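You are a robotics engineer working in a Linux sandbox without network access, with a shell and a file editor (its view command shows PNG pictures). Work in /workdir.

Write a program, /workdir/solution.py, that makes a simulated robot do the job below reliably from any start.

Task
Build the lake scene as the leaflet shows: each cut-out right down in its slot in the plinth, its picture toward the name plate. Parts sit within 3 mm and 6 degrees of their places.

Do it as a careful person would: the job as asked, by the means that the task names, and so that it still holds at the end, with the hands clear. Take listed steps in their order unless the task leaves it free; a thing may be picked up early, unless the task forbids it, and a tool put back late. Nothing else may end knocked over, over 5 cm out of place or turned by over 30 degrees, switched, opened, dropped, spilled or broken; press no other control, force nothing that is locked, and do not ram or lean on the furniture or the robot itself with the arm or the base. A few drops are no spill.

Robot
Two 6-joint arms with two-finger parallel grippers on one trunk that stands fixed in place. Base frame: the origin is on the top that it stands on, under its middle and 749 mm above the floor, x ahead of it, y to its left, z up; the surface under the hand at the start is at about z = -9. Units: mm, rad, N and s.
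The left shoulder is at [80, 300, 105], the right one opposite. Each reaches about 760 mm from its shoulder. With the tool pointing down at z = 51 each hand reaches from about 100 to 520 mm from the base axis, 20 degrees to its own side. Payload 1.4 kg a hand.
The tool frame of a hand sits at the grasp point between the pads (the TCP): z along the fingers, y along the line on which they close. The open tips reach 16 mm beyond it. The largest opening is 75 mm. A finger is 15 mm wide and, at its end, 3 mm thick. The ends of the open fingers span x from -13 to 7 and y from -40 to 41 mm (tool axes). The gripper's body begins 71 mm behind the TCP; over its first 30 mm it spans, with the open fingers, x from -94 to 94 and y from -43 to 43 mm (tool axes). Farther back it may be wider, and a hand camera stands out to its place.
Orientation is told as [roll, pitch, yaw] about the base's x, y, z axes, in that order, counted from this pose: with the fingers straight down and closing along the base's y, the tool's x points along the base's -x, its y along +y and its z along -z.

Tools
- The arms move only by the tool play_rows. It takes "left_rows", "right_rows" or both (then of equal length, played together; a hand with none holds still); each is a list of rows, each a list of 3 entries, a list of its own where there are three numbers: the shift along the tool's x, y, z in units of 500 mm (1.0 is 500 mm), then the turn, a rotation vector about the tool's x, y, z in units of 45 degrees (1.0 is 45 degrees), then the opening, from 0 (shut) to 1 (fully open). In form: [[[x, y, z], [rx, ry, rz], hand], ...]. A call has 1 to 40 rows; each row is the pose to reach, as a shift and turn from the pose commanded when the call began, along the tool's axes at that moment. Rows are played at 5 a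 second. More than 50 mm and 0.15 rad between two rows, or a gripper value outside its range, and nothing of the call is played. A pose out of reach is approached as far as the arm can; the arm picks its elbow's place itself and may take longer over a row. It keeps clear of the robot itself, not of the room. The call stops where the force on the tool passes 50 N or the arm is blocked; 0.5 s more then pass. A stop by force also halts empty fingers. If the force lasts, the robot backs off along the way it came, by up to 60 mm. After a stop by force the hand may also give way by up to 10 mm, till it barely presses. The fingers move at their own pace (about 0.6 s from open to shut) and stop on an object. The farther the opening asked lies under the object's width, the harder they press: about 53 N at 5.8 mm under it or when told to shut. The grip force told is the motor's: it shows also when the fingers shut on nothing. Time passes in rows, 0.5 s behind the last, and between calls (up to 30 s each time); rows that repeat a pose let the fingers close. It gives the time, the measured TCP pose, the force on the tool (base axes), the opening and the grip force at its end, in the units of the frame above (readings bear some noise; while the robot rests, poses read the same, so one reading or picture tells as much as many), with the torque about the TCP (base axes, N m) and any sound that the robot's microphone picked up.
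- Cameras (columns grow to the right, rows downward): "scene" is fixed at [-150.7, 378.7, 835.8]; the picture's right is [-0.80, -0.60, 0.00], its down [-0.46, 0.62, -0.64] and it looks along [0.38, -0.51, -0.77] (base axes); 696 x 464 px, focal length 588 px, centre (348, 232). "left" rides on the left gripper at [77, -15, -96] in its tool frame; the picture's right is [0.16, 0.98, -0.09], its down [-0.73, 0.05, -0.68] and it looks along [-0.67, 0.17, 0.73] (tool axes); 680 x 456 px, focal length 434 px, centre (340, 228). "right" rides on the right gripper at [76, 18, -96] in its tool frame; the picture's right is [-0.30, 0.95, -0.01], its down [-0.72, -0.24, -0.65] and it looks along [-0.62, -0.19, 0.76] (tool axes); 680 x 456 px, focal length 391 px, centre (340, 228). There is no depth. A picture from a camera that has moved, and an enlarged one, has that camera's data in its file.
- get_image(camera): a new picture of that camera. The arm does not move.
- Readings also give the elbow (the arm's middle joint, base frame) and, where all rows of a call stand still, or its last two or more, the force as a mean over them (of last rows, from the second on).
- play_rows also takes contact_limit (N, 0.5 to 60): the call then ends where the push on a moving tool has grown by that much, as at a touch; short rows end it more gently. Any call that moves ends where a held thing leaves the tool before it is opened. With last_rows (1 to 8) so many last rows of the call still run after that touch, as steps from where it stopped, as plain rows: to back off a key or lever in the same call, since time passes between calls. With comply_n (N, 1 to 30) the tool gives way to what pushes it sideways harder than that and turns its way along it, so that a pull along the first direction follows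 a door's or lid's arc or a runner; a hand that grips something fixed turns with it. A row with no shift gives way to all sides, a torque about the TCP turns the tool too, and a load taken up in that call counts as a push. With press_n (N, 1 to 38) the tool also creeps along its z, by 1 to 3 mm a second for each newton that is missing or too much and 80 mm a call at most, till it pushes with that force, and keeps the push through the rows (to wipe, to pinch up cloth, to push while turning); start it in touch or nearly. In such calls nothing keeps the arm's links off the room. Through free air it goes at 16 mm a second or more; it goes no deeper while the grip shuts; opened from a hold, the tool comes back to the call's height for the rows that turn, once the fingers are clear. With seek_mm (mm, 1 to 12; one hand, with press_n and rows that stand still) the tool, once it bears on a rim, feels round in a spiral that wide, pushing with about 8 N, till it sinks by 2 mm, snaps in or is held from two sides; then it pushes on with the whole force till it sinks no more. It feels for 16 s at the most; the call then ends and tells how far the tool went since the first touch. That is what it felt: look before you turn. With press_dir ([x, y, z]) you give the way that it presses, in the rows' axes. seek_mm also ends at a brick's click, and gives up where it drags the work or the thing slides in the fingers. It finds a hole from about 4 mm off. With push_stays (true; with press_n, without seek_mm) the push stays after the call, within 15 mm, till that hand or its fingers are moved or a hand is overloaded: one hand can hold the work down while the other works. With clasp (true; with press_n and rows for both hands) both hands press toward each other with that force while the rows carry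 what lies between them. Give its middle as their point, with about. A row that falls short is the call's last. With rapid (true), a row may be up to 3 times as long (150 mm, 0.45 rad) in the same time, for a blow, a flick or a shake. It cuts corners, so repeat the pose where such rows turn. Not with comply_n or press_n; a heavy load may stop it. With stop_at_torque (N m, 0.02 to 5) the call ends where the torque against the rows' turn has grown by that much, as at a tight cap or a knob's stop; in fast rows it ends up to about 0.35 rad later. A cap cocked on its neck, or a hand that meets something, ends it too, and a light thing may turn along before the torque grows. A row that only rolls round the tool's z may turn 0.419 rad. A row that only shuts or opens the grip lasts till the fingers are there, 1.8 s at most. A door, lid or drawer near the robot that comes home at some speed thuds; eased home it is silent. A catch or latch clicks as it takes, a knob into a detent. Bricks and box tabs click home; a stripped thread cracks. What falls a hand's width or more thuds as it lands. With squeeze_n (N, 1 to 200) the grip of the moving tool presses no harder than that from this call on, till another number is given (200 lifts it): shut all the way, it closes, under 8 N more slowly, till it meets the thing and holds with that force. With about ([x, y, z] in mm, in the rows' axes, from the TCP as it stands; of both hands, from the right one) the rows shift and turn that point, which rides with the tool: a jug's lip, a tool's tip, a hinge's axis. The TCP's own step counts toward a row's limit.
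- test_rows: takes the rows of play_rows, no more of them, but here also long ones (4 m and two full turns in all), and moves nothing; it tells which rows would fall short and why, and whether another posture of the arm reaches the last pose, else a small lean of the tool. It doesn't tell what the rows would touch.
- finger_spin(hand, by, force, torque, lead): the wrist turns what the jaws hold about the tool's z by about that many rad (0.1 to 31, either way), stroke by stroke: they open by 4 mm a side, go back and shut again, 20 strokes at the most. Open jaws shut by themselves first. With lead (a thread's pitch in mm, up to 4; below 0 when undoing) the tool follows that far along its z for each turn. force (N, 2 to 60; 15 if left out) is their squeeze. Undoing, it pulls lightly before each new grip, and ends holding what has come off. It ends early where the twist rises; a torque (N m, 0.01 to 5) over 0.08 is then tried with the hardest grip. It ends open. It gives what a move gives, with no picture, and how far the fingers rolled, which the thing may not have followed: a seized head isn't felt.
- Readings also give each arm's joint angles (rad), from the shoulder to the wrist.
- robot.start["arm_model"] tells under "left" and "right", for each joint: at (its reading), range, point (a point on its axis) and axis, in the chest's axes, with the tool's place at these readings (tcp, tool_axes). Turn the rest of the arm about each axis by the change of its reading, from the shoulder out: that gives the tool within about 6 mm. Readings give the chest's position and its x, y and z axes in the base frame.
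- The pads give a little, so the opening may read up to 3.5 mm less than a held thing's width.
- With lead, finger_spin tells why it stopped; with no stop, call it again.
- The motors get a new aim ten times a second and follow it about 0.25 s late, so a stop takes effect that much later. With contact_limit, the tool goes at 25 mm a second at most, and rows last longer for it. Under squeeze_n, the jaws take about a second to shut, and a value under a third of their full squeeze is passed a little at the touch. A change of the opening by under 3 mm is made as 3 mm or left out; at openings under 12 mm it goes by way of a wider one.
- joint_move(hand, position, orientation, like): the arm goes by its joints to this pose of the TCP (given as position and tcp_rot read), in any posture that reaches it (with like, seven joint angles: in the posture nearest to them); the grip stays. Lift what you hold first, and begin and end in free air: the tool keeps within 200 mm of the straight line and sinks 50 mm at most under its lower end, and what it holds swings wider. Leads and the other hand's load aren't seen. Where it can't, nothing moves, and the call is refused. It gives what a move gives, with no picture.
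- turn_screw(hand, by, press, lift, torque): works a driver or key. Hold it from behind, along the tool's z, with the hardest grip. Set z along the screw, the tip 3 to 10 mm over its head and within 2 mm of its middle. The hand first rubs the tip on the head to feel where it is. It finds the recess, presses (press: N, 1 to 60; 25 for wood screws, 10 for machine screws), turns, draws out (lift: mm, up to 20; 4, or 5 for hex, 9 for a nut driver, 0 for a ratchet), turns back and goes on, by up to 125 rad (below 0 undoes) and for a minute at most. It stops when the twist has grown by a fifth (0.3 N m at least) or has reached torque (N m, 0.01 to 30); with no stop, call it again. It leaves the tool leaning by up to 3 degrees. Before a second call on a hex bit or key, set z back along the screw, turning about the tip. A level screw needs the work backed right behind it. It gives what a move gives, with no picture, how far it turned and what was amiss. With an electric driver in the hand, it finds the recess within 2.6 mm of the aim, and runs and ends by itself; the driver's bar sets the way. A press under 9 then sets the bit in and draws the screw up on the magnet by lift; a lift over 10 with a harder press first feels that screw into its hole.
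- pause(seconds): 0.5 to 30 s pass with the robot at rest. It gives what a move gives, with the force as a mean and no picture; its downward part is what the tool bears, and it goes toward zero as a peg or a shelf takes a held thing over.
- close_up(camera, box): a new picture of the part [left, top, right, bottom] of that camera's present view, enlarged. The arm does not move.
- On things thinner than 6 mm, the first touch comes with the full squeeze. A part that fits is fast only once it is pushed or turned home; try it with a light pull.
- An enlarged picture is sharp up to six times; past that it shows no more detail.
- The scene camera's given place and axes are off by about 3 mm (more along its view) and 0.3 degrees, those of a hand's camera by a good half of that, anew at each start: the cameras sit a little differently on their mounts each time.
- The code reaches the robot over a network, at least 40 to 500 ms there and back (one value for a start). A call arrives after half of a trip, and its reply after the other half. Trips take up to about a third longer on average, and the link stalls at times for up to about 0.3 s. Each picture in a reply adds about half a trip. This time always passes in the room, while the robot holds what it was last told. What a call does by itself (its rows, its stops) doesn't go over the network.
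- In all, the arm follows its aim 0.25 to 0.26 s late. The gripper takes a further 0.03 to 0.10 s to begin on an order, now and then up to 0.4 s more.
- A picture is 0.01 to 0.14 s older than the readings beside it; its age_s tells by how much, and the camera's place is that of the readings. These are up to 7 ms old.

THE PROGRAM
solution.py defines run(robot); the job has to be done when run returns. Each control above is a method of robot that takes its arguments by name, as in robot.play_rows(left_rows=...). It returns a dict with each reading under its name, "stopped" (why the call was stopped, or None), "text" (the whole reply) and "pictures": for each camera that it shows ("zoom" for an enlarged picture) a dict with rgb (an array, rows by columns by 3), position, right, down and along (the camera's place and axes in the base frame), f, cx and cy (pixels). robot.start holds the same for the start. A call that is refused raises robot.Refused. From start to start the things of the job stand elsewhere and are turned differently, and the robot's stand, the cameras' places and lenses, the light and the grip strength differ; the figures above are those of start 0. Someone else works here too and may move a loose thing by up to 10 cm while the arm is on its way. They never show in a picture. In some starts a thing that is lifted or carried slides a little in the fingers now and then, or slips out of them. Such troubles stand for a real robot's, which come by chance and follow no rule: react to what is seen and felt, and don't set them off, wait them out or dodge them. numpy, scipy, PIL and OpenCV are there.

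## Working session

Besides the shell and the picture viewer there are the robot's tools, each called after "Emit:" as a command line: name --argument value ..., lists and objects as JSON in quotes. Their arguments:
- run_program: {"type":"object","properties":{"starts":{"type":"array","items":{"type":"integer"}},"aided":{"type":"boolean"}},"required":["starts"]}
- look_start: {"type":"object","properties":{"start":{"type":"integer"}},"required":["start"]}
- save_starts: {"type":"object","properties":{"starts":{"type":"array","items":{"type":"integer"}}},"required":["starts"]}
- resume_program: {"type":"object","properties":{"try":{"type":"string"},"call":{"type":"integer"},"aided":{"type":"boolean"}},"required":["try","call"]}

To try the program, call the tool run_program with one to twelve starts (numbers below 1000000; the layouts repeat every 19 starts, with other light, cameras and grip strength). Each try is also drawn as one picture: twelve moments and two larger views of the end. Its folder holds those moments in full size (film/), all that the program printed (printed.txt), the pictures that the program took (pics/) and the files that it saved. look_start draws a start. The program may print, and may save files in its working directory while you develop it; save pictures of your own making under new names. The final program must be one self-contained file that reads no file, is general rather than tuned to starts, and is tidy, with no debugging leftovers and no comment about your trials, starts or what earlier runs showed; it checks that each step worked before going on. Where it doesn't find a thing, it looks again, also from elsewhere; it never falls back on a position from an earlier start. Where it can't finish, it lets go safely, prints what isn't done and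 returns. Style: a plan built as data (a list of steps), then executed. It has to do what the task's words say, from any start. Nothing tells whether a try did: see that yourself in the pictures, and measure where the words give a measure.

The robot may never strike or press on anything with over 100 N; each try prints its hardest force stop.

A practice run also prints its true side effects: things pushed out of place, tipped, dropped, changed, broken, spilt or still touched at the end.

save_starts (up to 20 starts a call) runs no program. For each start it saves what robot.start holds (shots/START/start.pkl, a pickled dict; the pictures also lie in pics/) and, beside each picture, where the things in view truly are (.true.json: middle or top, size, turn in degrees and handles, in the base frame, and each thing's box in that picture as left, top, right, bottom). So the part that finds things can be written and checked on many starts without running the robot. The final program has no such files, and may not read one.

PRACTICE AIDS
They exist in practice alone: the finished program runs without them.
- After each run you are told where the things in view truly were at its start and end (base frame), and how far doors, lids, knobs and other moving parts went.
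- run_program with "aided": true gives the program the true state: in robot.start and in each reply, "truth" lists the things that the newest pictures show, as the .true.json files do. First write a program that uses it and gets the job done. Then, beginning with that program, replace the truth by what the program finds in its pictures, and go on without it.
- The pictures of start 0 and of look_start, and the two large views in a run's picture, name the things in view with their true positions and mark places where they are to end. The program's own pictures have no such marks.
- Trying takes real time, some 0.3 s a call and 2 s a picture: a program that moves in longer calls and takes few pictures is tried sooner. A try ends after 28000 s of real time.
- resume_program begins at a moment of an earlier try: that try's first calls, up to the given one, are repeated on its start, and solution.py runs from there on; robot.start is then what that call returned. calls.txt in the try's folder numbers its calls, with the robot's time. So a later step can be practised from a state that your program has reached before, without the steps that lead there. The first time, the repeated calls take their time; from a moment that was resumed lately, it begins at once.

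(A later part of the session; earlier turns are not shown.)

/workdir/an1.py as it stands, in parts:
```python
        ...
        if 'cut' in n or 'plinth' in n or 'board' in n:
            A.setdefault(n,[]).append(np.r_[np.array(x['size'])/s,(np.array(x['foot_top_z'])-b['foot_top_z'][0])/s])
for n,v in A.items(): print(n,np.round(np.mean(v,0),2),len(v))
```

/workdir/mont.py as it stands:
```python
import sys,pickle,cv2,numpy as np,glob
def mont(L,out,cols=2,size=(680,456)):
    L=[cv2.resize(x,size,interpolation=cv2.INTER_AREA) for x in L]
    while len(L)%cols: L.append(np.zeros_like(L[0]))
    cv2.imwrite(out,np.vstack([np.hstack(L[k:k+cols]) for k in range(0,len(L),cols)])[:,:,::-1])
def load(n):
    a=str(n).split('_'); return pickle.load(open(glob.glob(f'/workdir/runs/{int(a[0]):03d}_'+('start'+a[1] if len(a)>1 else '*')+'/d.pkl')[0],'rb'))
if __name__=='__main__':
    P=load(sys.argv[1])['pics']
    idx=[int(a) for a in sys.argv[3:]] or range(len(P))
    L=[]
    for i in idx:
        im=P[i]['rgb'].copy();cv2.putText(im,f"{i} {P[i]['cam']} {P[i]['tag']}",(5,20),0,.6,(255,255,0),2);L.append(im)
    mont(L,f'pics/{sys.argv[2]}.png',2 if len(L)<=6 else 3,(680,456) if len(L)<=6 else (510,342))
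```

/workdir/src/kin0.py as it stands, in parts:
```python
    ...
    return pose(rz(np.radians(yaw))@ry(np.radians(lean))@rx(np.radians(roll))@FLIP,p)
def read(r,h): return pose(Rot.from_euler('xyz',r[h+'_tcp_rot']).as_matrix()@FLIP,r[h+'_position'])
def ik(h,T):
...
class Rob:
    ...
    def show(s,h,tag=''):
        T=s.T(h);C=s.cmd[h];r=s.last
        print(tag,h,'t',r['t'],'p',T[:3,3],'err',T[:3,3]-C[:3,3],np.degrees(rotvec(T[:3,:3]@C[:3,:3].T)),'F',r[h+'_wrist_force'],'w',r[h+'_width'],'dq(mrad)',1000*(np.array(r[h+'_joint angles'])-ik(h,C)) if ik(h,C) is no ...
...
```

View /workdir/pics/m1.png

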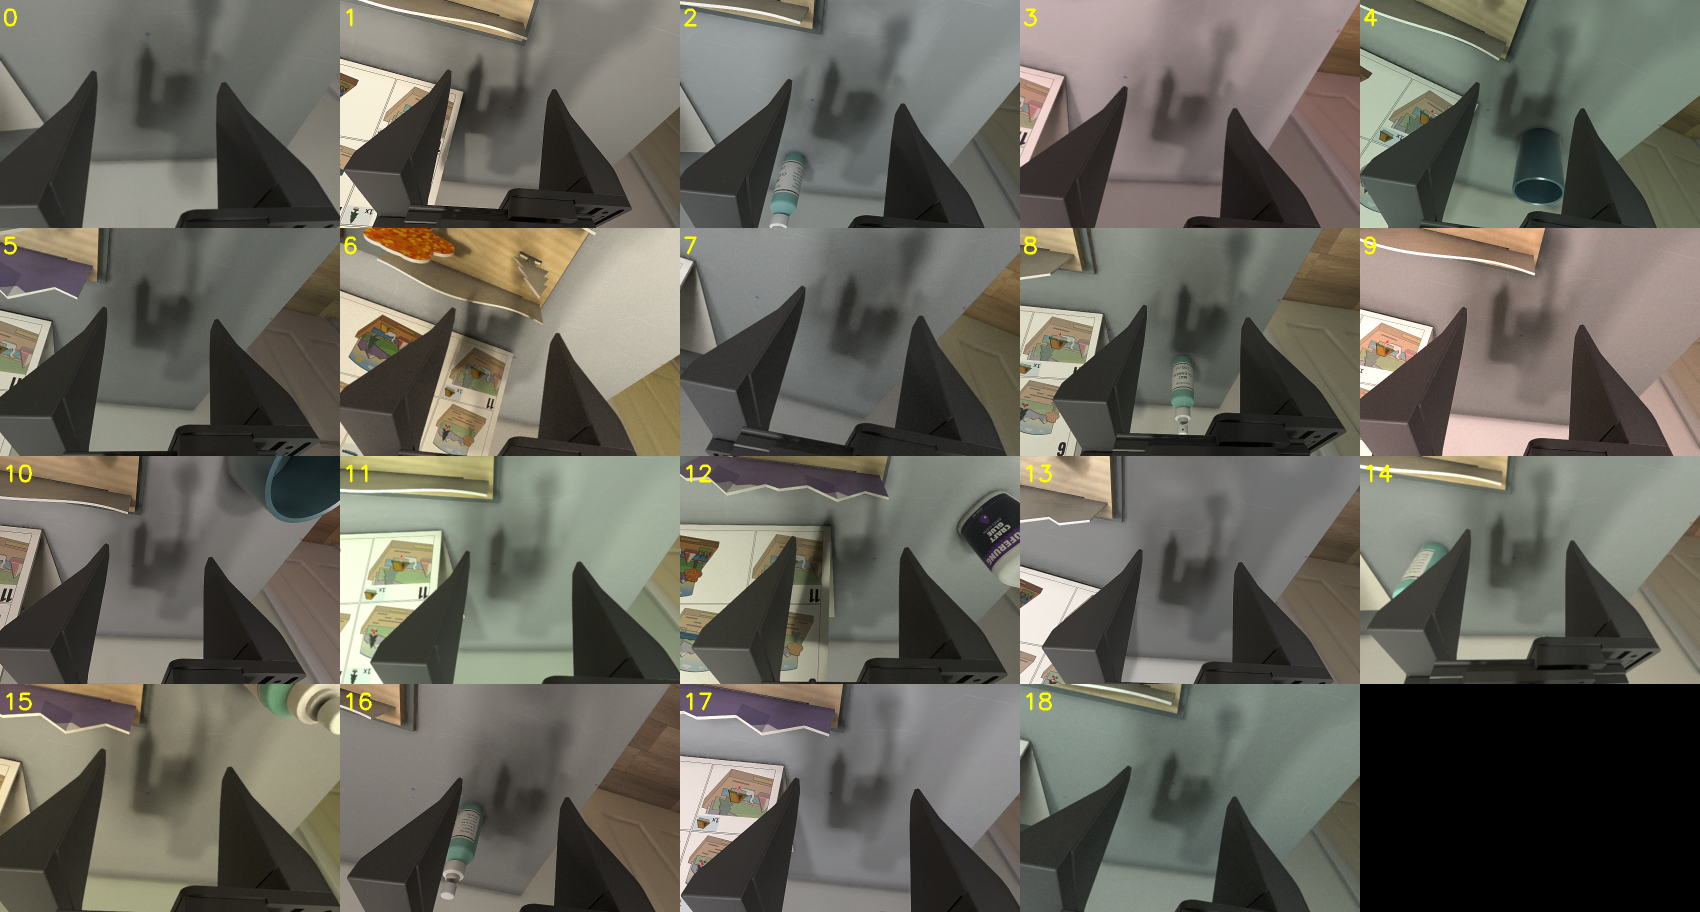

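View /workdir/pics/m2.png

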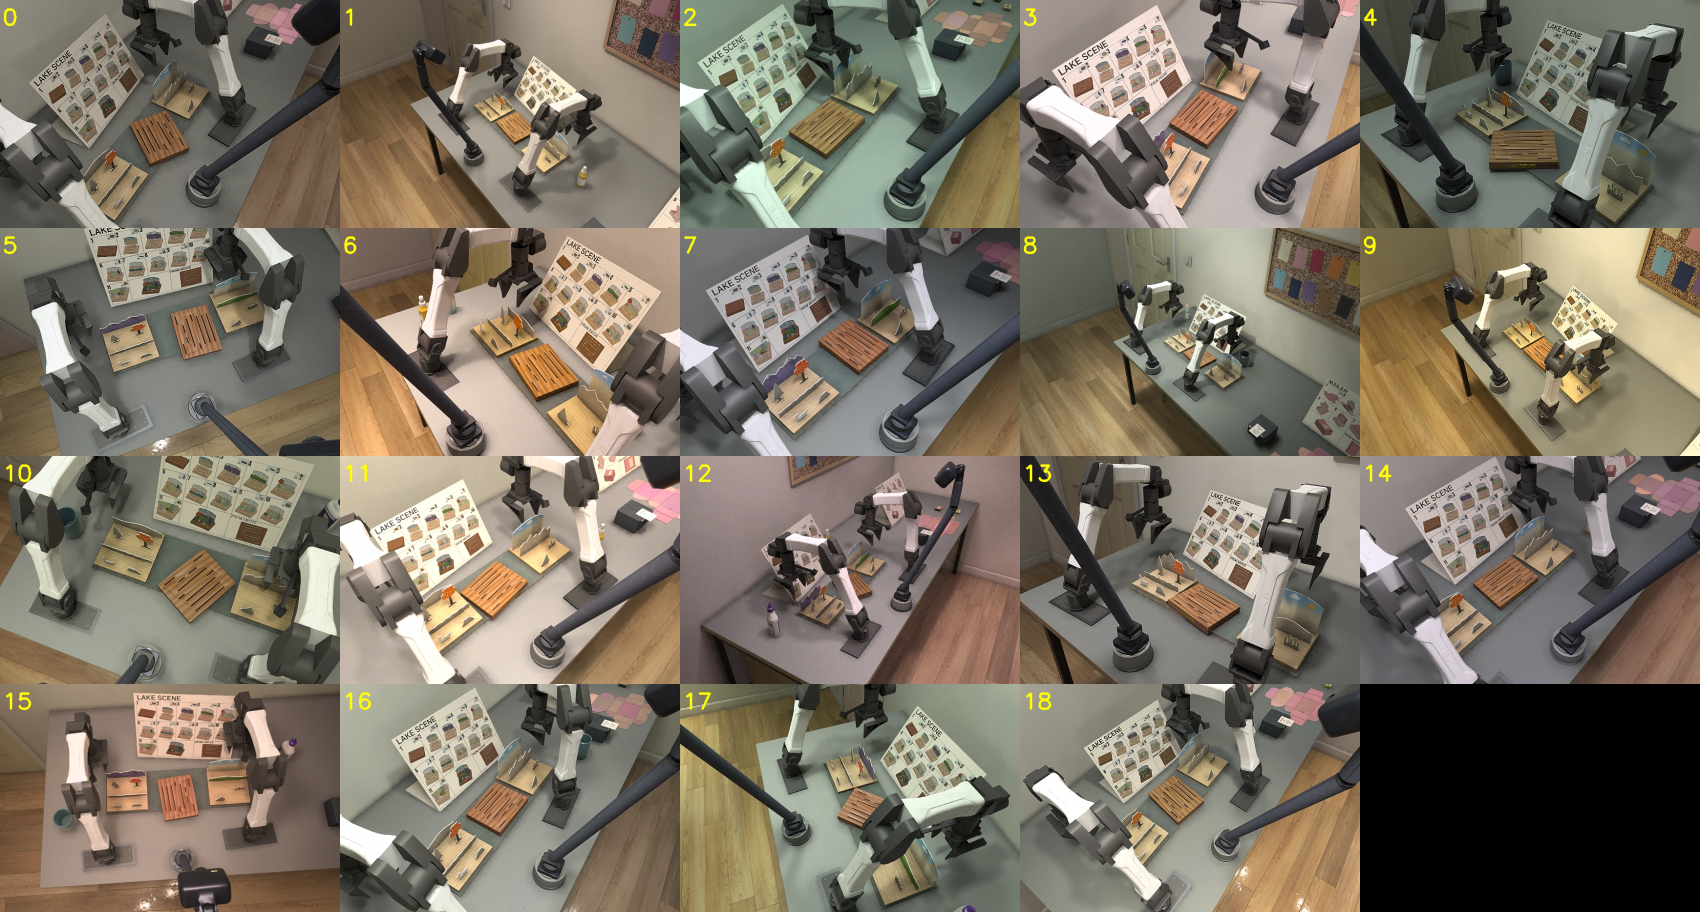

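```bash
mkdir -p /workdir/p && cd /workdir && cat > p/a_geo.py <<'EOF'
"""Builds the lake scene: takes each cut-out from its rack and stands it in its slot in the plinth."""
import itertools
from dataclasses import dataclass

import cv2
import numpy as np
from scipy.spatial.transform import Rotation

# ---------------------------------------------------------------- geometry (mm, rad)

DEG = np.pi / 180


def pose(R=np.eye(3), p=(0, 0, 0)):
    R, p = np.asarray(R, float), np.asarray(p, float)
    T = np.zeros(np.broadcast_shapes(R.shape[:-2], p.shape[:-1]) + (4, 4))
    T[..., :3, :3], T[..., :3, 3], T[..., 3, 3] = R, p, 1
    return T


def shift(x=0, y=0, z=0):
    return pose(p=np.stack(np.broadcast_arrays(x, y, z), -1))


def turn(axis, angle):
    """Rotation matrices about the x (0), y (1) or z (2) axis."""
    i, j = (axis + 1) % 3, (axis + 2) % 3
    R = np.zeros(np.shape(angle) + (3, 3))
    R[..., axis, axis] = 1
    R[..., i, i] = R[..., j, j] = np.cos(angle)
    R[..., j, i] = np.sin(angle)
    R[..., i, j] = -R[..., j, i]
    return R


def nudge(v):
    """The pose given by a shift and a rotation vector."""
    return pose(cv2.Rodrigues(np.array(v[3:], float))[0], v[:3])


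def offset(T):
    """The shift and the rotation vector of a pose."""
    return np.r_[T[:3, 3], Rotation.from_matrix(T[:3, :3]).as_rotvec()]


def apply(T, points):
    return points @ np.swapaxes(T[..., :3, :3], -1, -2) + T[..., None, :3, 3]


inv = np.linalg.inv
norm = np.linalg.norm

# ---------------------------------------------------------------- the robot

SIDE = {"left": 1, "right": -1}
FINGERS_DOWN = np.diag([-1.0, 1, -1])
UPPER_ARM, FOREARM, ELBOW_BEND, WRIST_LINK = 264.0, 252.3, 0.240, 74.0
WRIST_TO_TCP = np.array([44.1, 0, 166.3])


def elbow_and_wrist(hand, q):
    """The elbow, the forearm's end and the wrist at the joint angles q (..., 6)."""
    swing, shoulder, elbow, wrist = np.moveaxis(q, -1, 0)[:4]
    out, up, points = 20.0, 105.0, []
    for length, slope in ((UPPER_ARM, shoulder), (FOREARM, shoulder + elbow - ELBOW_BEND),
                          (WRIST_LINK, shoulder + elbow + wrist)):
        out, up = out + length * np.sin(slope), up + length * np.cos(slope)
        points.append(np.stack([60 + out * np.cos(swing), 300 * SIDE[hand] + out * np.sin(swing), up], -1))
    return points


def forward(hand, q):
    """The tool's pose at the joint angles q (..., 6)."""
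    q = np.asarray(q, float)
    R = (turn(2, q[..., 0]) @ turn(1, q[..., 1:4].sum(-1) - np.pi) @ turn(0, q[..., 4])
         @ turn(2, q[..., 5]) @ FINGERS_DOWN)
    return pose(R, elbow_and_wrist(hand, q)[2] + R @ WRIST_TO_TCP)


def joints(hand, T):
    """The joint angles for the tool poses T (..., 4, 4); not a number where out of reach."""
    wrist = T[..., :3, 3] - T[..., :3, :3] @ WRIST_TO_TCP - (60, 300 * SIDE[hand], 105)
    swing = np.arctan2(wrist[..., 1], wrist[..., 0])
    M = turn(2, -swing) @ T[..., :3, :3] @ FINGERS_DOWN
    pitch = np.arctan2(M[..., 0, 2], M[..., 2, 2])
    out = np.hypot(wrist[..., 0], wrist[..., 1]) + WRIST_LINK * np.sin(pitch) - 20
    up = wrist[..., 2] + WRIST_LINK * np.cos(pitch)
    with np.errstate(invalid="ignore"):
        bend = np.arccos((out ** 2 + up ** 2 - UPPER_ARM ** 2 - FOREARM ** 2) / (2 * UPPER_ARM * FOREARM))
    shoulder = np.arctan2(out, up) - np.arctan2(FOREARM * np.sin(bend), UPPER_ARM + FOREARM * np.cos(bend))
    elbow = bend + ELBOW_BEND
    return np.stack([swing, shoulder, elbow, np.pi + pitch - shoulder - elbow,
                     -np.arcsin(np.clip(M[..., 1, 2], -1, 1)), np.arctan2(M[..., 1, 0], M[..., 1, 1])], -1)


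def read_pose(reply, hand):
    R = Rotation.from_euler("xyz", reply[hand + "_tcp_rot"]).as_matrix()
    return pose(R @ FINGERS_DOWN, reply[hand + "_position"])


# A finger, level by level: tool z, its back edge in x, its thickness. Its front edge is at x = 7.
FINGER = np.array([(16, -5, 3), (4, -15, 5.5), (-11, -30, 8.5), (-34, -53, 17), (-49, -75, 23),
                   (-54, -94, 25), (-71, -94, 25)], float)

EOF
cat > p/b_things.py <<'EOF'
# ---------------------------------------------------------------- the kit, at its nominal size

def mirrored(half):
    return half + [(-x, z) for x, z in half[::-1] if x]


def banner(top, pieces):
    return [(88, 0)] + [(x, top(x)) for x in np.linspace(88, -88, pieces + 1)] + [(-88, 0)]


TAB_DEPTH = 11
# Each cut-out's tab width and its outline as seen from the front: x to the right, z up from its shoulders.
OUTLINES = {
    "sky": (120, banner(lambda x: 118 - 22 * (x / 88) ** 2, 20)),
    "mountain": (120, [(88, 0), (88, 52), (70, 68), (58, 60), (34, 86), (14, 62), (2, 68), (-18, 54),
                       (-44, 76), (-68, 52), (-88, 60), (-88, 0)]),
    "hill": (120, banner(lambda x: 44 + 8 * np.cos(np.pi * (x + 20) / 77.5), 22)),
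    "maple": (26, [(17, 0), (14, 5), (5, 9), (4.2, 43), (11.2, 49.2), (15.5, 48.8), (21.5, 50.5), (26.5, 55.5),
                   (28.7, 62), (28, 67.5), (24.5, 73), (19.3, 76), (20.7, 82.5), (18, 88.5), (13, 91.6),
                   (3, 93.5), (-9, 94.8), (-13, 94), (-17, 91), (-19.2, 85), (-17.7, 79), (-18.3, 75),
                   (-23.5, 72.7), (-27.5, 68), (-29, 62), (-28, 56.5), (-24, 51), (-17, 48), (-11.3, 48.5),
                   (-4.2, 43), (-5, 9), (-14, 5), (-17, 0)]),
    "pine": (22, mirrored([(14, 0), (12, 5), (4, 7), (4, 22), (20, 20), (10, 42), (16, 41), (7, 61), (11, 60),
                           (0, 86)])),
    "lake": (120, banner(lambda x: 24 + 1.5 * np.cos(2 * np.pi * (x - 7.3) / 28.3), 44)),
    "boat": (30, [(18, 0), (25, 15), (19.5, 15), (0.3, 62), (-21, 15), (-25, 15), (-18, 0)]),
    "swan": (24, [(17, 0), (22.6, 10), (24, 25), (12.5, 21), (1.7, 22.5), (-9, 14.2), (-11.4, 21), (-8, 30.3),
                  (-8, 35.2), (-9.5, 39.7), (-11.7, 40.8), (-15.5, 41.6), (-17.8, 41), (-26, 35), (-15.5, 35),
                  (-14.6, 30.3), (-17.5, 22.6), (-17.7, 20), (-15.5, 10), (-13.7, 0)]),
    "reed": (34, [(21, 0), (23, 17), (22.9, 28), (20.5, 30), (18.1, 28), (17, 15), (12, 13), (13.4, 40),
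                  (11, 42), (8.6, 40), (8.5, 17), (6, 19), (4.5, 18), (5, 31), (2.6, 33), (0.2, 31), (0.8, 15),
                  (-1.5, 13), (-6.5, 16), (-5.6, 37), (-8, 39), (-10.4, 37), (-9.5, 18), (-15, 16), (-15.3, 27),
                  (-17.7, 29), (-20.1, 27), (-19.5, 15.5), (-23, 15), (-21, 0)]),
    "tent": (40, [(26, 0), (22, 6), (13, 32), (-8.3, 32), (-26, 0)]),
}
# The blocks of each holder, as their lowest and highest corners; z counts from the table.
BLOCKS = {
    "plinth": [((-98, -78, 9), (98, 78, 36))],
    "board": [((-327, -90, 9), (-143, 90, 24)), ((143, -90, 9), (327, 90, 24)), ((-335, -100, 0), (335, 100, 9))],
}
TOP = {"plinth": 36, "board": 24}
# Slots run along their holder's x: middle x, middle y, the widest tab that fits. The name plate is at -y.
SLOTS = {
    "plinth": [(0, 63, 120), (0, 42, 120), (0, 21, 120), (-58.7, 0, 26), (63.9, 0, 22), (0, -21, 120),
               (-20.5, -42, 30), (27.7, -42, 24), (-62.9, -63, 34), (59.7, -63, 40)],
    "board": [(235, 72, 120), (235, 24, 120), (-235, 72, 120), (-235, -24, 120), (-187, 24, 26), (-285, 24, 22),
              (190, -72, 30), (-280, -72, 24), (285, -24, 34), (-190, -72, 40)],
}
MOUTH = {"plinth": (1.5, 2.05), "board": (3.0, 2.05)}   # spare length at each end, half width


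def along(a, b, spacing):
    """Evenly spaced points between a and b, and the step from one to the next."""
    a, b = np.asarray(a, float), np.asarray(b, float)
    n = max(1, round(norm(b - a) / spacing))
    return a + (b - a) * ((np.arange(n) + 0.5) / n)[:, None], (b - a) / n


def edge(a, b, face, other_face, brighter=(0, 0, 0), spacing=5):
    """Samples of an edge: point, step, the normals of its two faces, the way to its brighter side."""
    points, step = along(a, b, spacing)
    return np.array([[p, step, face, other_face, brighter] for p in points], float)


def holder_edges(holder):
    edges, axes = [], np.eye(3)
    for corners in np.array(BLOCKS[holder], float):
        for k, m, n in itertools.product(range(3), (0, 1), (0, 1)):
            i, j = (k + 1) % 3, (k + 2) % 3
            ends = corners.copy()
            ends[:, i], ends[:, j] = corners[m, i], corners[n, j]
            edges.append(edge(*ends, axes[i] * (2 * m - 1), axes[j] * (2 * n - 1), spacing=7))
    spare, half_width = MOUTH[holder]
    for x, y, tab in SLOTS[holder]:
        ring = [np.array([x + i * (tab / 2 + spare), y + j * half_width, TOP[holder]])
                for i, j in ((-1, -1), (1, -1), (1, 1), (-1, 1))]
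        for k in range(4):
            a, b = ring[k], ring[(k + 1) % 4]
            edges.append(edge(a, b, axes[2], axes[2], np.cross(b - a, axes[2]) / norm(b - a), spacing=6))
    return np.concatenate(edges)


class Shape:
    """A cut-out, 2 mm thick, in its own frame; its picture faces -y."""

    def __init__(self, tab, outline):
        half = tab / 2
        self.tab = tab
        self.outline = np.array(outline + [(-half, 0), (-half, 2 - TAB_DEPTH), (2 - half, -TAB_DEPTH),
                                           (half - 2, -TAB_DEPTH), (half, 2 - TAB_DEPTH), (half, 0)], float)
        self.height = self.outline[:, 1].max()
        inside = np.zeros((720, 960), np.uint8)
        cv2.fillPoly(inside, [np.round((self.outline + (120, 40)) * 4).astype(np.int32)], 1)
        self.depths = (cv2.distanceTransform(inside, cv2.DIST_L2, 5)
                       - cv2.distanceTransform(1 - inside, cv2.DIST_L2, 5)) / 4
        edges = []
        for (x0, z0), (x1, z1) in zip(self.outline, np.roll(self.outline, -1, 0)):
            rim = np.array([z1 - z0, 0, x0 - x1]) / np.hypot(x1 - x0, z1 - z0)
            for y in (-1, 1):
                edges.append(edge((x0, y, z0), (x1, y, z1), (0, y, 0), rim, (0, -y * (rim[2] > 0.3), 0), 4))
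        self.edges = np.concatenate(edges)

    def depth(self, x, z):
        """How far inside the outline these places lie; below 0 outside."""
        return self.depths[np.clip((z + 40) * 4 + 0.5, 0, 719).astype(int),
                           np.clip((x + 120) * 4 + 0.5, 0, 959).astype(int)]


SHAPES = {name: Shape(*data) for name, data in OUTLINES.items()}
EDGES = {**{holder: holder_edges(holder) for holder in BLOCKS}, **{n: s.edges for n, s in SHAPES.items()}}


@dataclass(frozen=True)
class Seat:
    """A place in a slot; facing is 1 where the picture looks toward the holder's -y, else -1."""
    holder: str
    x: float
    y: float
    facing: int

EOF
python3 mont.py 6_4 m1 20 21 22 23 45 46
```

```text
(no output)
```

View /workdir/pics/m1.png

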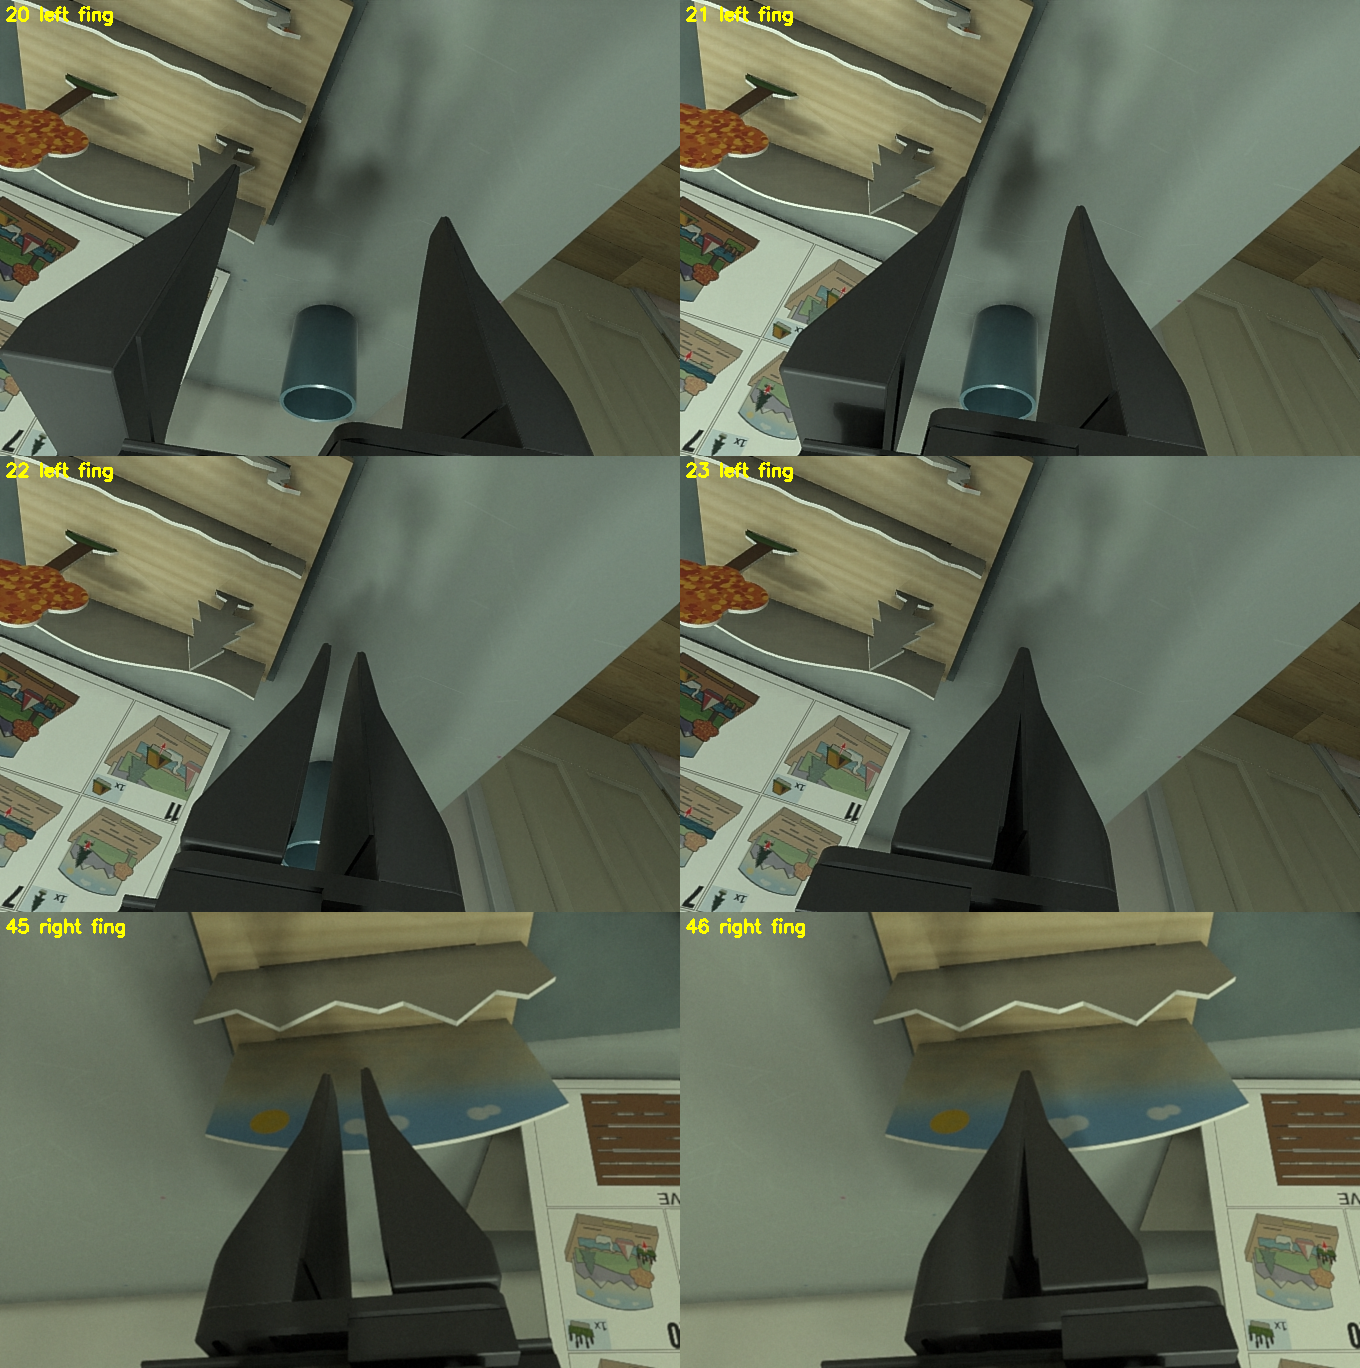

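```bash
cd /workdir && cat > p/c_vis.py <<'EOF'
# ---------------------------------------------------------------- pictures

class View:
    """A hand camera's picture with the readings that go with it."""

    def __init__(self, hand, picture, reply):
        self.hand, self.rgb = hand, picture["rgb"]
        self.f, self.centre = picture["f"], np.array([picture["cx"], picture["cy"]]) - 0.5
        tool = read_pose(reply, hand)
        self.q = joints(hand, tool)
        self.mount = inv(tool) @ pose(np.transpose([picture[k] for k in ("right", "down", "along")]),
                                      picture["position"])
        logs = np.log(cv2.GaussianBlur(self.rgb.astype(np.float32), (0, 0), 0.7) + 25)
        red, green, blue = np.moveaxis(logs, -1, 0)
        self.tones = np.dstack([logs.mean(-1), red - blue, red - green])
        self.clear = self.beside_fingers(reply[hand + "_width"])

    def pixels(self, points):
        """Where points given in the camera's frame show."""
        return self.centre + self.f * points[..., :2] / np.maximum(points[..., 2:], 1)

    def beside_fingers(self, opening):
        clear = np.zeros(self.rgb.shape[:2], np.uint8)
        clear[3:-3, 3:-3] = 1
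        parts = [list(itertools.product((-60, 12), (-50, 50), (-69, -85)))]
        for side, k in itertools.product((-1, 1), range(len(FINGER) - 1)):
            parts.append([(x, side * (opening / 2 + y), z + 1.5) for z, back, thick in FINGER[k:k + 2]
                          for x in (back, 8.5) for y in (-2, thick + 1.5)])
        for part in parts:
            corners = self.pixels(apply(inv(self.mount), np.array(part, float)))
            cv2.fillConvexPoly(clear, cv2.convexHull(corners.astype(np.int32)), 0)
        return clear

    def edges_near(self, at, across, signed, reach, keep=6):
        """The edges on a line across each given pixel: their offsets and strengths (0 to 1)."""
        steps = np.arange(-reach - 2, reach + 3)
        line = at[:, None] + steps[:, None] * across[:, None]
        tones = np.mean([sample(self.tones, line + k * across[:, None, ::-1] * (1, -1)) for k in (-2, 0, 2)], 0)
        rise = tones[:, 2:] - tones[:, :-2]
        power = np.where(signed[:, None], rise[..., 0], norm(rise * (1, 1.3, 1.3), axis=-1))
        before, here, after = power[:, :-2], power[:, 1:-1], power[:, 2:]
        peak = (here > before) & (here >= after) & (sample(self.clear, line[:, 2:-2]) > 0)
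        strength = peak * np.clip((here - 0.035) / 0.12, 0, 1)
        place = steps[2:-2] + (after - before) / np.maximum(2 * (2 * here - before - after), 1e-6) * peak
        best = np.argsort(-peak.astype(float) * here, axis=1)[:, :keep]
        return np.take_along_axis(place, best, 1), np.take_along_axis(strength, best, 1)


def sample(image, at):
    at = np.asarray(at, np.float32)
    if at.ndim == 2:
        return sample(image, at[None])[0]
    return cv2.remap(image, at[..., 0], at[..., 1], cv2.INTER_LINEAR)


def closeness(offsets, places, strengths, width):
    """How well each found edge agrees with the expected offset."""
    return strengths * np.exp(-0.5 * ((places - offsets[..., None]) / width) ** 2)


# ---------------------------------------------------------------- what is where

JOINT_ERROR = np.array([1.5, 1.5, 1.5, 2, 2, 2]) * DEG
JOINT_DRIFT = np.array([0.3, 0.3, 0.3, 0.5, 0.5, 0.5]) * DEG
MOUNT_ERROR = np.array([1, 1, 1, 0.15 * DEG, 0.15 * DEG, 0.15 * DEG])
PLAY_IN_SLOT = np.array([1.2, 0.3, 0.3, 2 * DEG, 0.3 * DEG, 0.5 * DEG])


class World:
    """An estimate, with its covariance, of where things stand and of how the arms' readings err."""

    def __init__(self):
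        start = {"scale": ([0.97], [0.03]), "table": ([-5], [6]),
                 "board": ([300, 0, -np.pi / 2], [60, 100, 0.2]), "plinth": ([300, 0, 0], [60, 100, 2])}
        for hand in SIDE:
            for name, spread in (("error", JOINT_ERROR), ("drift", JOINT_DRIFT), ("mount", MOUNT_ERROR)):
                start[hand, name] = np.zeros(6), spread
        start.update({card: (np.zeros(6), PLAY_IN_SLOT) for card in SHAPES})
        ends = np.cumsum([len(mean) for mean, _ in start.values()])
        self.index = {key: slice(end - len(start[key][0]), end) for key, end in zip(start, ends)}
        self.x = np.concatenate([mean for mean, _ in start.values()]).astype(float)
        self.P = np.diag(np.concatenate([spread for _, spread in start.values()]) ** 2.0)
        self.holders = []    # those found so far
        self.seats = {}      # card: seat
        self.held = {}       # hand: card, its pose in the tool's frame

    def __getitem__(self, key):
        return self.x[self.index[key]]

    @property
    def scale(self):
        return self.x[0]

    def copy(self):
        other = object.__new__(World)
        other.__dict__.update({name: value.copy() for name, value in self.__dict__.items()})
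        return other

    def assume(self, key, mean, spread):
        """Sets a part of the estimate anew."""
        part = self.index[key]
        self.x[part] = mean
        self.P[part], self.P[:, part] = 0, 0
        self.doubt(key, spread)

    def doubt(self, key, spread, through=None):
        """Widens a part of the estimate."""
        part = self.index[key]
        root = np.diag(spread) if through is None else through * spread
        self.P[part, part] += root @ root.T

    def joint_error(self, hand, q):
        return self[hand, "error"] + self[hand, "drift"]

    def tool(self, hand, q):
        """The true pose of the tool at these joint readings."""
        return forward(hand, q + self.joint_error(hand, q))

    def holder_pose(self, holder):
        x, y, yaw = self[holder]
        return pose(turn(2, yaw), (x, y, self["table"][0]))

    def seat_pose(self, seat):
        place = self.scale * np.array([seat.x, seat.y, TOP[seat.holder]])
        return self.holder_pose(seat.holder) @ pose(np.diag([seat.facing, seat.facing, 1]), place)

    def card_pose(self, card):
        return self.seat_pose(self.seats[card]) @ nudge(self[card])

    def grip(self, hand):
        """The held card's pose in the tool's frame."""
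        card, T = self.held[hand]
        return T @ nudge(self[card])

    def camera(self, view):
        return self.tool(view.hand, view.q) @ view.mount @ nudge(self[view.hand, "mount"])

    def bodies(self, view, only=None):
        """The poses of the known things in the camera's frame."""
        poses = {name: self.holder_pose(name) for name in self.holders if only in (None, name)}
        poses.update({card: self.card_pose(card) for card in self.seats if only in (None, card)})
        if view.hand in self.held:
            poses[self.held[view.hand][0]] = self.tool(view.hand, view.q) @ self.grip(view.hand)
        to_camera = inv(self.camera(view))
        return {name: to_camera @ T for name, T in poses.items()}

    def visible(self, view, points):
        """Which of these points, given in the camera's frame, show in the picture."""
        shows = (sample(view.clear, view.pixels(points)) > 0) & (points[:, 2] > 30)
        for name, T in self.bodies(view).items():
            to_body = inv(T)
            start = apply(to_body, points) / self.scale
            ray = to_body[:3, 3] / self.scale - start + 1e-9
            if name in BLOCKS:
                for low, high in np.array(BLOCKS[name]):
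                    a, b = (low + 0.3 - start) / ray, (high - 0.3 - start) / ray
                    shows &= np.maximum(np.minimum(a, b).max(1), 0) > np.minimum(np.maximum(a, b).min(1), 1)
            else:
                for y in (-1, 0, 1):
                    t = (y - start[:, 1]) / ray[:, 1]
                    hit = start + t[:, None] * ray
                    shows &= (t < 0.002) | (t > 1) | (SHAPES[name].depth(hit[:, 0], hit[:, 2]) < 0.6)
        return shows

    def expected_edges(self, view):
        """The edge samples that should show: body, point on it, pixel, way across, signed, weight."""
        rows = []
        for name, T in self.bodies(view).items():
            edges = EDGES[name] @ T[:3, :3].T
            points = self.scale * edges[:, 0] + T[:3, 3]
            facing = np.einsum("nkj,nj->nk", edges[:, 2:4], points) < 0
            at = view.pixels(points)
            step = view.pixels(points + edges[:, 1]) - at
            across = step[:, ::-1] * (1, -1) / np.maximum(norm(step, axis=1, keepdims=True), 1e-6)
            brighter = np.sum((view.pixels(points + edges[:, 4]) - at) * across, 1)
            across[brighter < 0] *= -1
            rows.append((np.full(len(at), name, "U8"), EDGES[name][:, 0], at, across,
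                         facing[:, 1] & (abs(brighter) > 0.3),
                         facing.any(1) * np.minimum(norm(step, axis=1) / 8, 1), points))
        *columns, points = map(np.concatenate, zip(*rows))
        keep = (columns[-1] > 0.15) & self.visible(view, points)
        return [column[keep] for column in columns]

    def slopes(self, view, names, points, at, across):
        """How far each edge sample moves across itself with each number of the estimate."""
        slopes, members = np.zeros((len(at), len(self.x))), {name: names == name for name in set(names)}
        for key, part in self.index.items():
            if key in SHAPES and key not in members or isinstance(key, tuple) and key[0] != view.hand:
                continue
            for k in range(part.start, part.stop):
                self.x[k] += 1e-5
                for name, T in self.bodies(view, key if key in SHAPES else None).items():
                    if name in members:
                        own = members[name]
                        moved = view.pixels(apply(T, self.scale * points[own])) - at[own]
                        slopes[own, k] = np.sum(moved * across[own], 1) / 1e-5
                self.x[k] -= 1e-5
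        return slopes

    def fit(self, view):
        """Brings the estimate in line with the edges in the picture."""
        prior = self.x.copy()
        root = np.linalg.cholesky(self.P + 1e-12 * np.eye(len(prior)))
        rng = np.random.default_rng(0)
        for widest in (45, 10, 4):
            names, points, at, across, signed, weight = self.expected_edges(view)
            if len(at) < 10:
                return
            slopes = self.slopes(view, names, points, at, across)
            U, gains, V = np.linalg.svd(slopes @ root, full_matrices=False)
            A, V = (U * gains)[:, gains > 0.2], V[gains > 0.2]
            base = slopes @ (prior - self.x)
            reach = int(np.clip(3 * np.percentile(norm(A, axis=1), 90) + 3, 4, widest))
            found = view.edges_near(at, across, signed, reach)

            def score(z, width):
                near = closeness(base + z @ A.T, *found, width).max(-1)
                return 0.3 * near @ weight - 0.5 * np.sum(z * z, -1)

            def settle(z, widths):
                for width in widths:
                    near = closeness(base + A @ z, *found, width)
                    trust = weight * near.sum(1) / (near.sum(1) + 0.2) / (2.5 * width ** 2)
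                    target = (near * found[0]).sum(1) / (near.sum(1) + 1e-12) - base
                    information = (A.T * trust) @ A + np.eye(len(z))
                    z = np.linalg.solve(information, A.T @ (trust * target))
                return z, information

            starts = [V @ np.linalg.solve(root, self.x - prior)]
            if reach > 10:
                guesses = rng.normal(size=(20 * reach, len(V))) * (gains[:len(V)] > gains[0] / 6) * 1.2
                starts += list(guesses[np.argsort(-score(guesses, reach / 10))[:8]])
            widths = np.geomspace(max(reach / 8, 1.5), 0.9, 12)
            z, information = max((settle(z, widths) for z in starts), key=lambda s: score(s[0], 1.2))
            self.x = prior + root @ V.T @ z
        seen = root @ V.T
        self.P = self.P - seen @ (np.eye(len(z)) - inv(information)) @ seen.T

    def support(self, view):
        """For each thing in view: how much of its edges is found, and how much should show."""
        names, _, at, across, signed, weight = self.expected_edges(view)
        if not len(at):
            return {}
        near = closeness(np.zeros(len(at)), *view.edges_near(at, across, signed, 4), 1.2).max(1)
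        return {str(name): np.array([near @ (weight * (names == name)), weight[names == name].sum()])
                for name in set(names)}

EOF
cat > dev.py <<'EOF'
import glob,pickle,time,sys
_src=''.join(open(f).read()+'\n' for f in sorted(glob.glob('/workdir/p/[a-z]_*.py')))
open('/workdir/_all.py','w').write(_src)
import importlib; import _all; from _all import *
from mont import mont,load
np.set_printoptions(precision=2,suppress=True,linewidth=200)
def tdict(truth):
    o={}
    for t in truth:
        n=t['name']
        k='plinth' if 'plinth' in n else 'board' if 'board' in n else n.split()[0] if 'cut-out' in n else n
        o[k]=t
    return o
_T={}
def start_truth(i):
    import json
    o={}
    for f in glob.glob(f'/workdir/shots/{i}/pics/*.true.json'): o.update(tdict(json.load(open(f))['things']))
    return o
def from_truth(tr):
    w=World();b=tr['board'];s=b['size'][0]/670
    w.assume('scale',[s],[.001]);w.assume('table',[b['foot_top_z'][0]],[.3])
    for h in('board','plinth'): w.assume(h,tr[h]['centre'][:2]+[tr[h]['yaw']*DEG],[.4,.4,.4*DEG]);w.holders.append(h)
    for c in SHAPES:
        if c not in tr: continue
        best=None
        for h in SLOTS:
            p=apply(inv(w.holder_pose(h)),np.array([tr[c]['centre']],float))[0]/s
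            for x,y,t in SLOTS[h]:
                d=np.hypot(p[0]-x,p[1]-y)
                if best is None or d<best[0]: best=(d,Seat(h,x,y,1 if np.cos(tr[c]['yaw']*DEG-w[h][2])>0 else -1))
        w.seats[c]=best[1]
    dflt=dict(sky=(0,1),lake=(3,-1),maple=(4,1),pine=(5,-1),boat=(6,-1),swan=(7,1),reed=(8,-1),tent=(9,-1))
    for c,(k,f) in dflt.items(): w.seats.setdefault(c,Seat('board',*SLOTS['board'][k][:2],f))
    for a,b in(('hill','mountain'),('mountain','hill')):
        if a not in w.seats:
            o=w.seats.get(b,Seat('board',235,24,-1)); w.seats[a]=Seat('board',*SLOTS['board'][2 if o.x>0 else 1][:2],o.facing)
    return w
def overlay(w,v,k=1,txt=''):
    im=cv2.resize(v.rgb,None,fx=k,fy=k,interpolation=cv2.INTER_CUBIC)
    cs,_=cv2.findContours(cv2.resize(v.clear,None,fx=k,fy=k),cv2.RETR_LIST,cv2.CHAIN_APPROX_SIMPLE);cv2.drawContours(im,cs,-1,(80,80,255),1)
    if w.holders:
        names,_,at,ac,sg,wt=w.expected_edges(v)
        if len(at):
            near=closeness(np.zeros(len(at)),*v.edges_near(at,ac,sg,4),1.2).max(1)
            for p,n,g in zip((at+.5)*k-.5,ac,near):
                t=n[::-1]*(1,-1)*1.5*k
                cv2.line(im,tuple(np.round((p-t)*16).astype(int)),tuple(np.round((p+t)*16).astype(int)),(0,255,0) if g>.3 else (255,0,0),1,cv2.LINE_AA,4)
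    cv2.putText(im,txt,(5,im.shape[0]-10),0,.6*k,(255,255,0),2)
    return im
def sup(w,v): return ' '.join(f'{k}:{a/b:.2f}/{b:.0f}' for k,(a,b) in sorted(w.support(v).items()))
EOF
cat > an2.py <<'EOF'
from dev import *
run=sys.argv[1]
P=load(run)['pics'];tr=start_truth(int(run.split('_')[1]))
for p in P[:20]:
    if p['truth']: tr.update(tdict(p['truth']))
w0=from_truth(tr);L=[];out=[]
for h in SIDE:
    w=w0.copy()
    pics=[p for p in P if p['tag']=='cal' and p['cam']==h]
    for it in range(2):
      for k in ([2,3,6,5] if it==0 else range(len(pics))):
        p=pics[k];v=View(h,p,p['state']);t=time.time()
        w.assume((h,'drift'),np.zeros(6),JOINT_DRIFT*2)
        w.fit(v)
        if it:
            e=w.joint_error(h,v.q);D=offset(inv(forward(h,v.q))@w.tool(h,v.q))
            print(h,k,'q',np.round(v.q/DEG),'e',e/DEG,sup(w,v),'%.1fs'%(time.time()-t))
            L.append(overlay(w,v,1,f'{h}{k}'))
    print(w[h,'mount'][:3],w[h,'mount'][3:]/DEG,w['plinth']-w0['plinth'],w['board']-w0['board'])
mont(L[:9],'pics/m1.png',3,(600,402))
EOF
python3 an2.py 6_4
```

```text
left 0 q [-38. -13. 106.  87.  -0.  37.] e [ 0.6  -0.08  0.4   0.05 -0.96  1.28] board:0.90/204 hill:0.84/17 lake:0.91/34 pine:0.72/19 plinth:0.93/191 swan:0.74/19 tent:0.66/20 0.2s
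left 1 q [-40.  -7. 102.  85.   0. -50.] e [ 0.7  -0.22  0.49  0.34 -0.83  1.2 ] board:0.87/183 hill:0.93/70 lake:0.96/59 maple:0.83/63 mountain:0.55/11 pine:0.80/79 plinth:0.95/133 swan:0.85/29 tent:0.92/20 0.2s
left 2 q [-56.  12.  82.  86.   0. -34.] e [ 0.41 -0.37  0.88  0.26 -0.69  1.54] board:0.95/98 hill:0.94/27 lake:0.93/30 maple:0.83/82 mountain:0.73/30 plinth:0.91/268 reed:0.52/5 sky:0.41/3 tent:0.16/1 0.2s
left 3 q [-63.  28.  71.  82.   0. -27.] e [ 0.46 -0.3   1.06  0.22 -0.6   1.63] board:0.91/67 mountain:0.34/3 plinth:0.93/272 reed:0.23/15 0.1s
left 4 q [-68.  25.  75.  80.   0. -72.] e [ 0.71 -0.34  1.24  0.15 -0.55  1.44] board:0.93/120 mountain:0.93/74 plinth:0.95/266 reed:0.75/50 sky:0.90/38 0.2s
left 5 q [-63.  29.  78.  73.  -0.   3.] e [ 0.31 -0.15  0.95  0.13 -0.61  1.54] board:0.94/180 boat:0.91/35 lake:0.48/5 plinth:0.92/225 sky:0.52/11 0.2s
left 6 q [-62.  23.  69.  88.   0.  58.] e [ 0.52  0.03  0.61  0.21 -0.89  1.47] board:0.94/285 boat:0.71/6 hill:0.87/24 lake:0.89/65 maple:0.84/41 mountain:0.84/30 pine:0.83/52 plinth:0.91/306 sky:0.77/34 swan:0.79/18 tent:0.77/25 0.4s
left 7 q [-54.  22.  85.  72.   0.  90.] e [ 0.51  0.05  0.52  0.12 -0.77  1.28] board:0.94/122 hill:0.66/28 plinth:0.97/240 swan:0.81/27 tent:0.96/25 0.2s
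left 8 q [-51.  38.  53.  88.   0.  47.] e [ 0.35  0.01  0.52  0.18 -0.83  1.54] board:0.94/144 hill:0.86/57 lake:0.92/37 maple:0.87/79 mountain:0.70/8 pine:0.95/4 plinth:0.97/193 sky:0.78/13 tent:0.99/4 0.2s
left 9 q [-50.  -0.  96.  84.   0.  46.] e [ 0.49 -0.09  0.56  0.16 -0.85  1.41] board:0.87/238 hill:0.90/21 lake:0.93/54 maple:0.77/32 pine:0.92/12 plinth:0.94/279 swan:0.78/33 tent:0.86/20 0.2s
left 10 q [-18. -14. 108.  86.   0.  88.] e [ 0.95 -0.01  0.26 -0.11 -1.15  1.1 ] board:0.85/107 hill:0.95/65 lake:0.92/51 maple:0.84/33 pine:0.87/55 swan:0.64/27 tent:0.75/11 0.2s
[-1.44 -0.78 -0.61] [-0.03  0.01  0.1 ] [ 0.17 -0.23  0.01] [-0.16  0.05  0.  ]
right 0 q [ 23. -16. 109.  88.   0. -23.] e [-0.66 -1.01 -0.12  0.66  1.47 -1.29] board:0.88/164 boat:0.72/36 mountain:0.85/65 plinth:0.88/140 reed:0.58/56 sky:0.87/35 0.2s
right 1 q [ 28. -14. 108.  86.   0.  61.] e [-0.82 -1.15  0.01  0.82  1.62 -1.07] board:0.85/112 boat:0.63/31 lake:0.46/15 mountain:0.84/58 plinth:0.93/145 sky:0.81/62 swan:0.02/3 tent:0.23/14 0.2s
right 2 q [50.  3. 92. 85.  0. 40.] e [-0.14 -0.73  0.08  0.69  1.34 -1.73] board:0.91/81 lake:0.67/32 plinth:0.90/280 swan:0.40/17 tent:0.71/17 0.2s
right 3 q [59. 17. 86. 77.  0. 31.] e [-0.33 -0.64  0.47  0.31  1.22 -1.72] board:0.82/89 hill:0.58/9 lake:0.25/5 plinth:0.88/268 swan:0.27/17 tent:0.75/21 0.2s
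right 4 q [64. 14. 90. 76. -0. 75.] e [-0.37 -0.49  0.39  0.42  1.42 -1.66] board:0.86/117 lake:0.86/59 maple:0.76/25 plinth:0.86/210 swan:0.75/28 tent:0.58/25 0.2s
right 5 q [59. 18. 94. 68. -0.  1.] e [-0.09 -0.5   0.35  0.44  1.14 -1.65] board:0.80/58 lake:0.69/7 maple:0.32/19 plinth:0.94/230 0.1s
right 6 q [ 58.  12.  82.  86.  -0. -58.] e [-0.15 -0.29 -0.04  0.58  1.22 -1.67] board:0.88/280 boat:0.71/26 hill:0.84/33 lake:0.85/37 maple:0.76/61 mountain:0.78/59 plinth:0.84/281 sky:0.80/66 tent:0.76/18 0.3s
right 7 q [ 49.  12.  97.  71.  -0. -89.] e [-0.31 -0.59  0.2   0.5   1.12 -1.43] board:0.73/177 boat:0.74/40 plinth:0.83/202 reed:0.60/51 0.2s
right 8 q [ 45.  26.  71.  83.  -0. -45.] e [-0.18 -0.59  0.35  0.28  1.06 -1.57] board:0.89/132 hill:0.83/38 lake:0.75/13 maple:0.75/16 mountain:0.90/26 plinth:0.89/145 sky:0.64/42 0.2s
right 9 q [ 44.  -9. 103.  86.  -0. -44.] e [-0.16 -0.78 -0.    0.65  1.3  -1.6 ] board:0.83/254 boat:0.90/31 mountain:0.86/57 plinth:0.90/273 reed:0.70/58 sky:0.81/31 0.2s
right 10 q [  4. -16. 109.  87.  -0. -74.] e [-1.2  -0.81 -0.29  0.72  1.74 -0.56] board:0.91/97 boat:0.85/16 mountain:0.84/73 reed:0.57/31 sky:0.86/74 0.1s
[ 0.64 -0.27 -0.4 ] [-0.05 -0.01 -0.04] [0.31 0.1  0.  ] [-0.15  0.15 -0.  ]
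```

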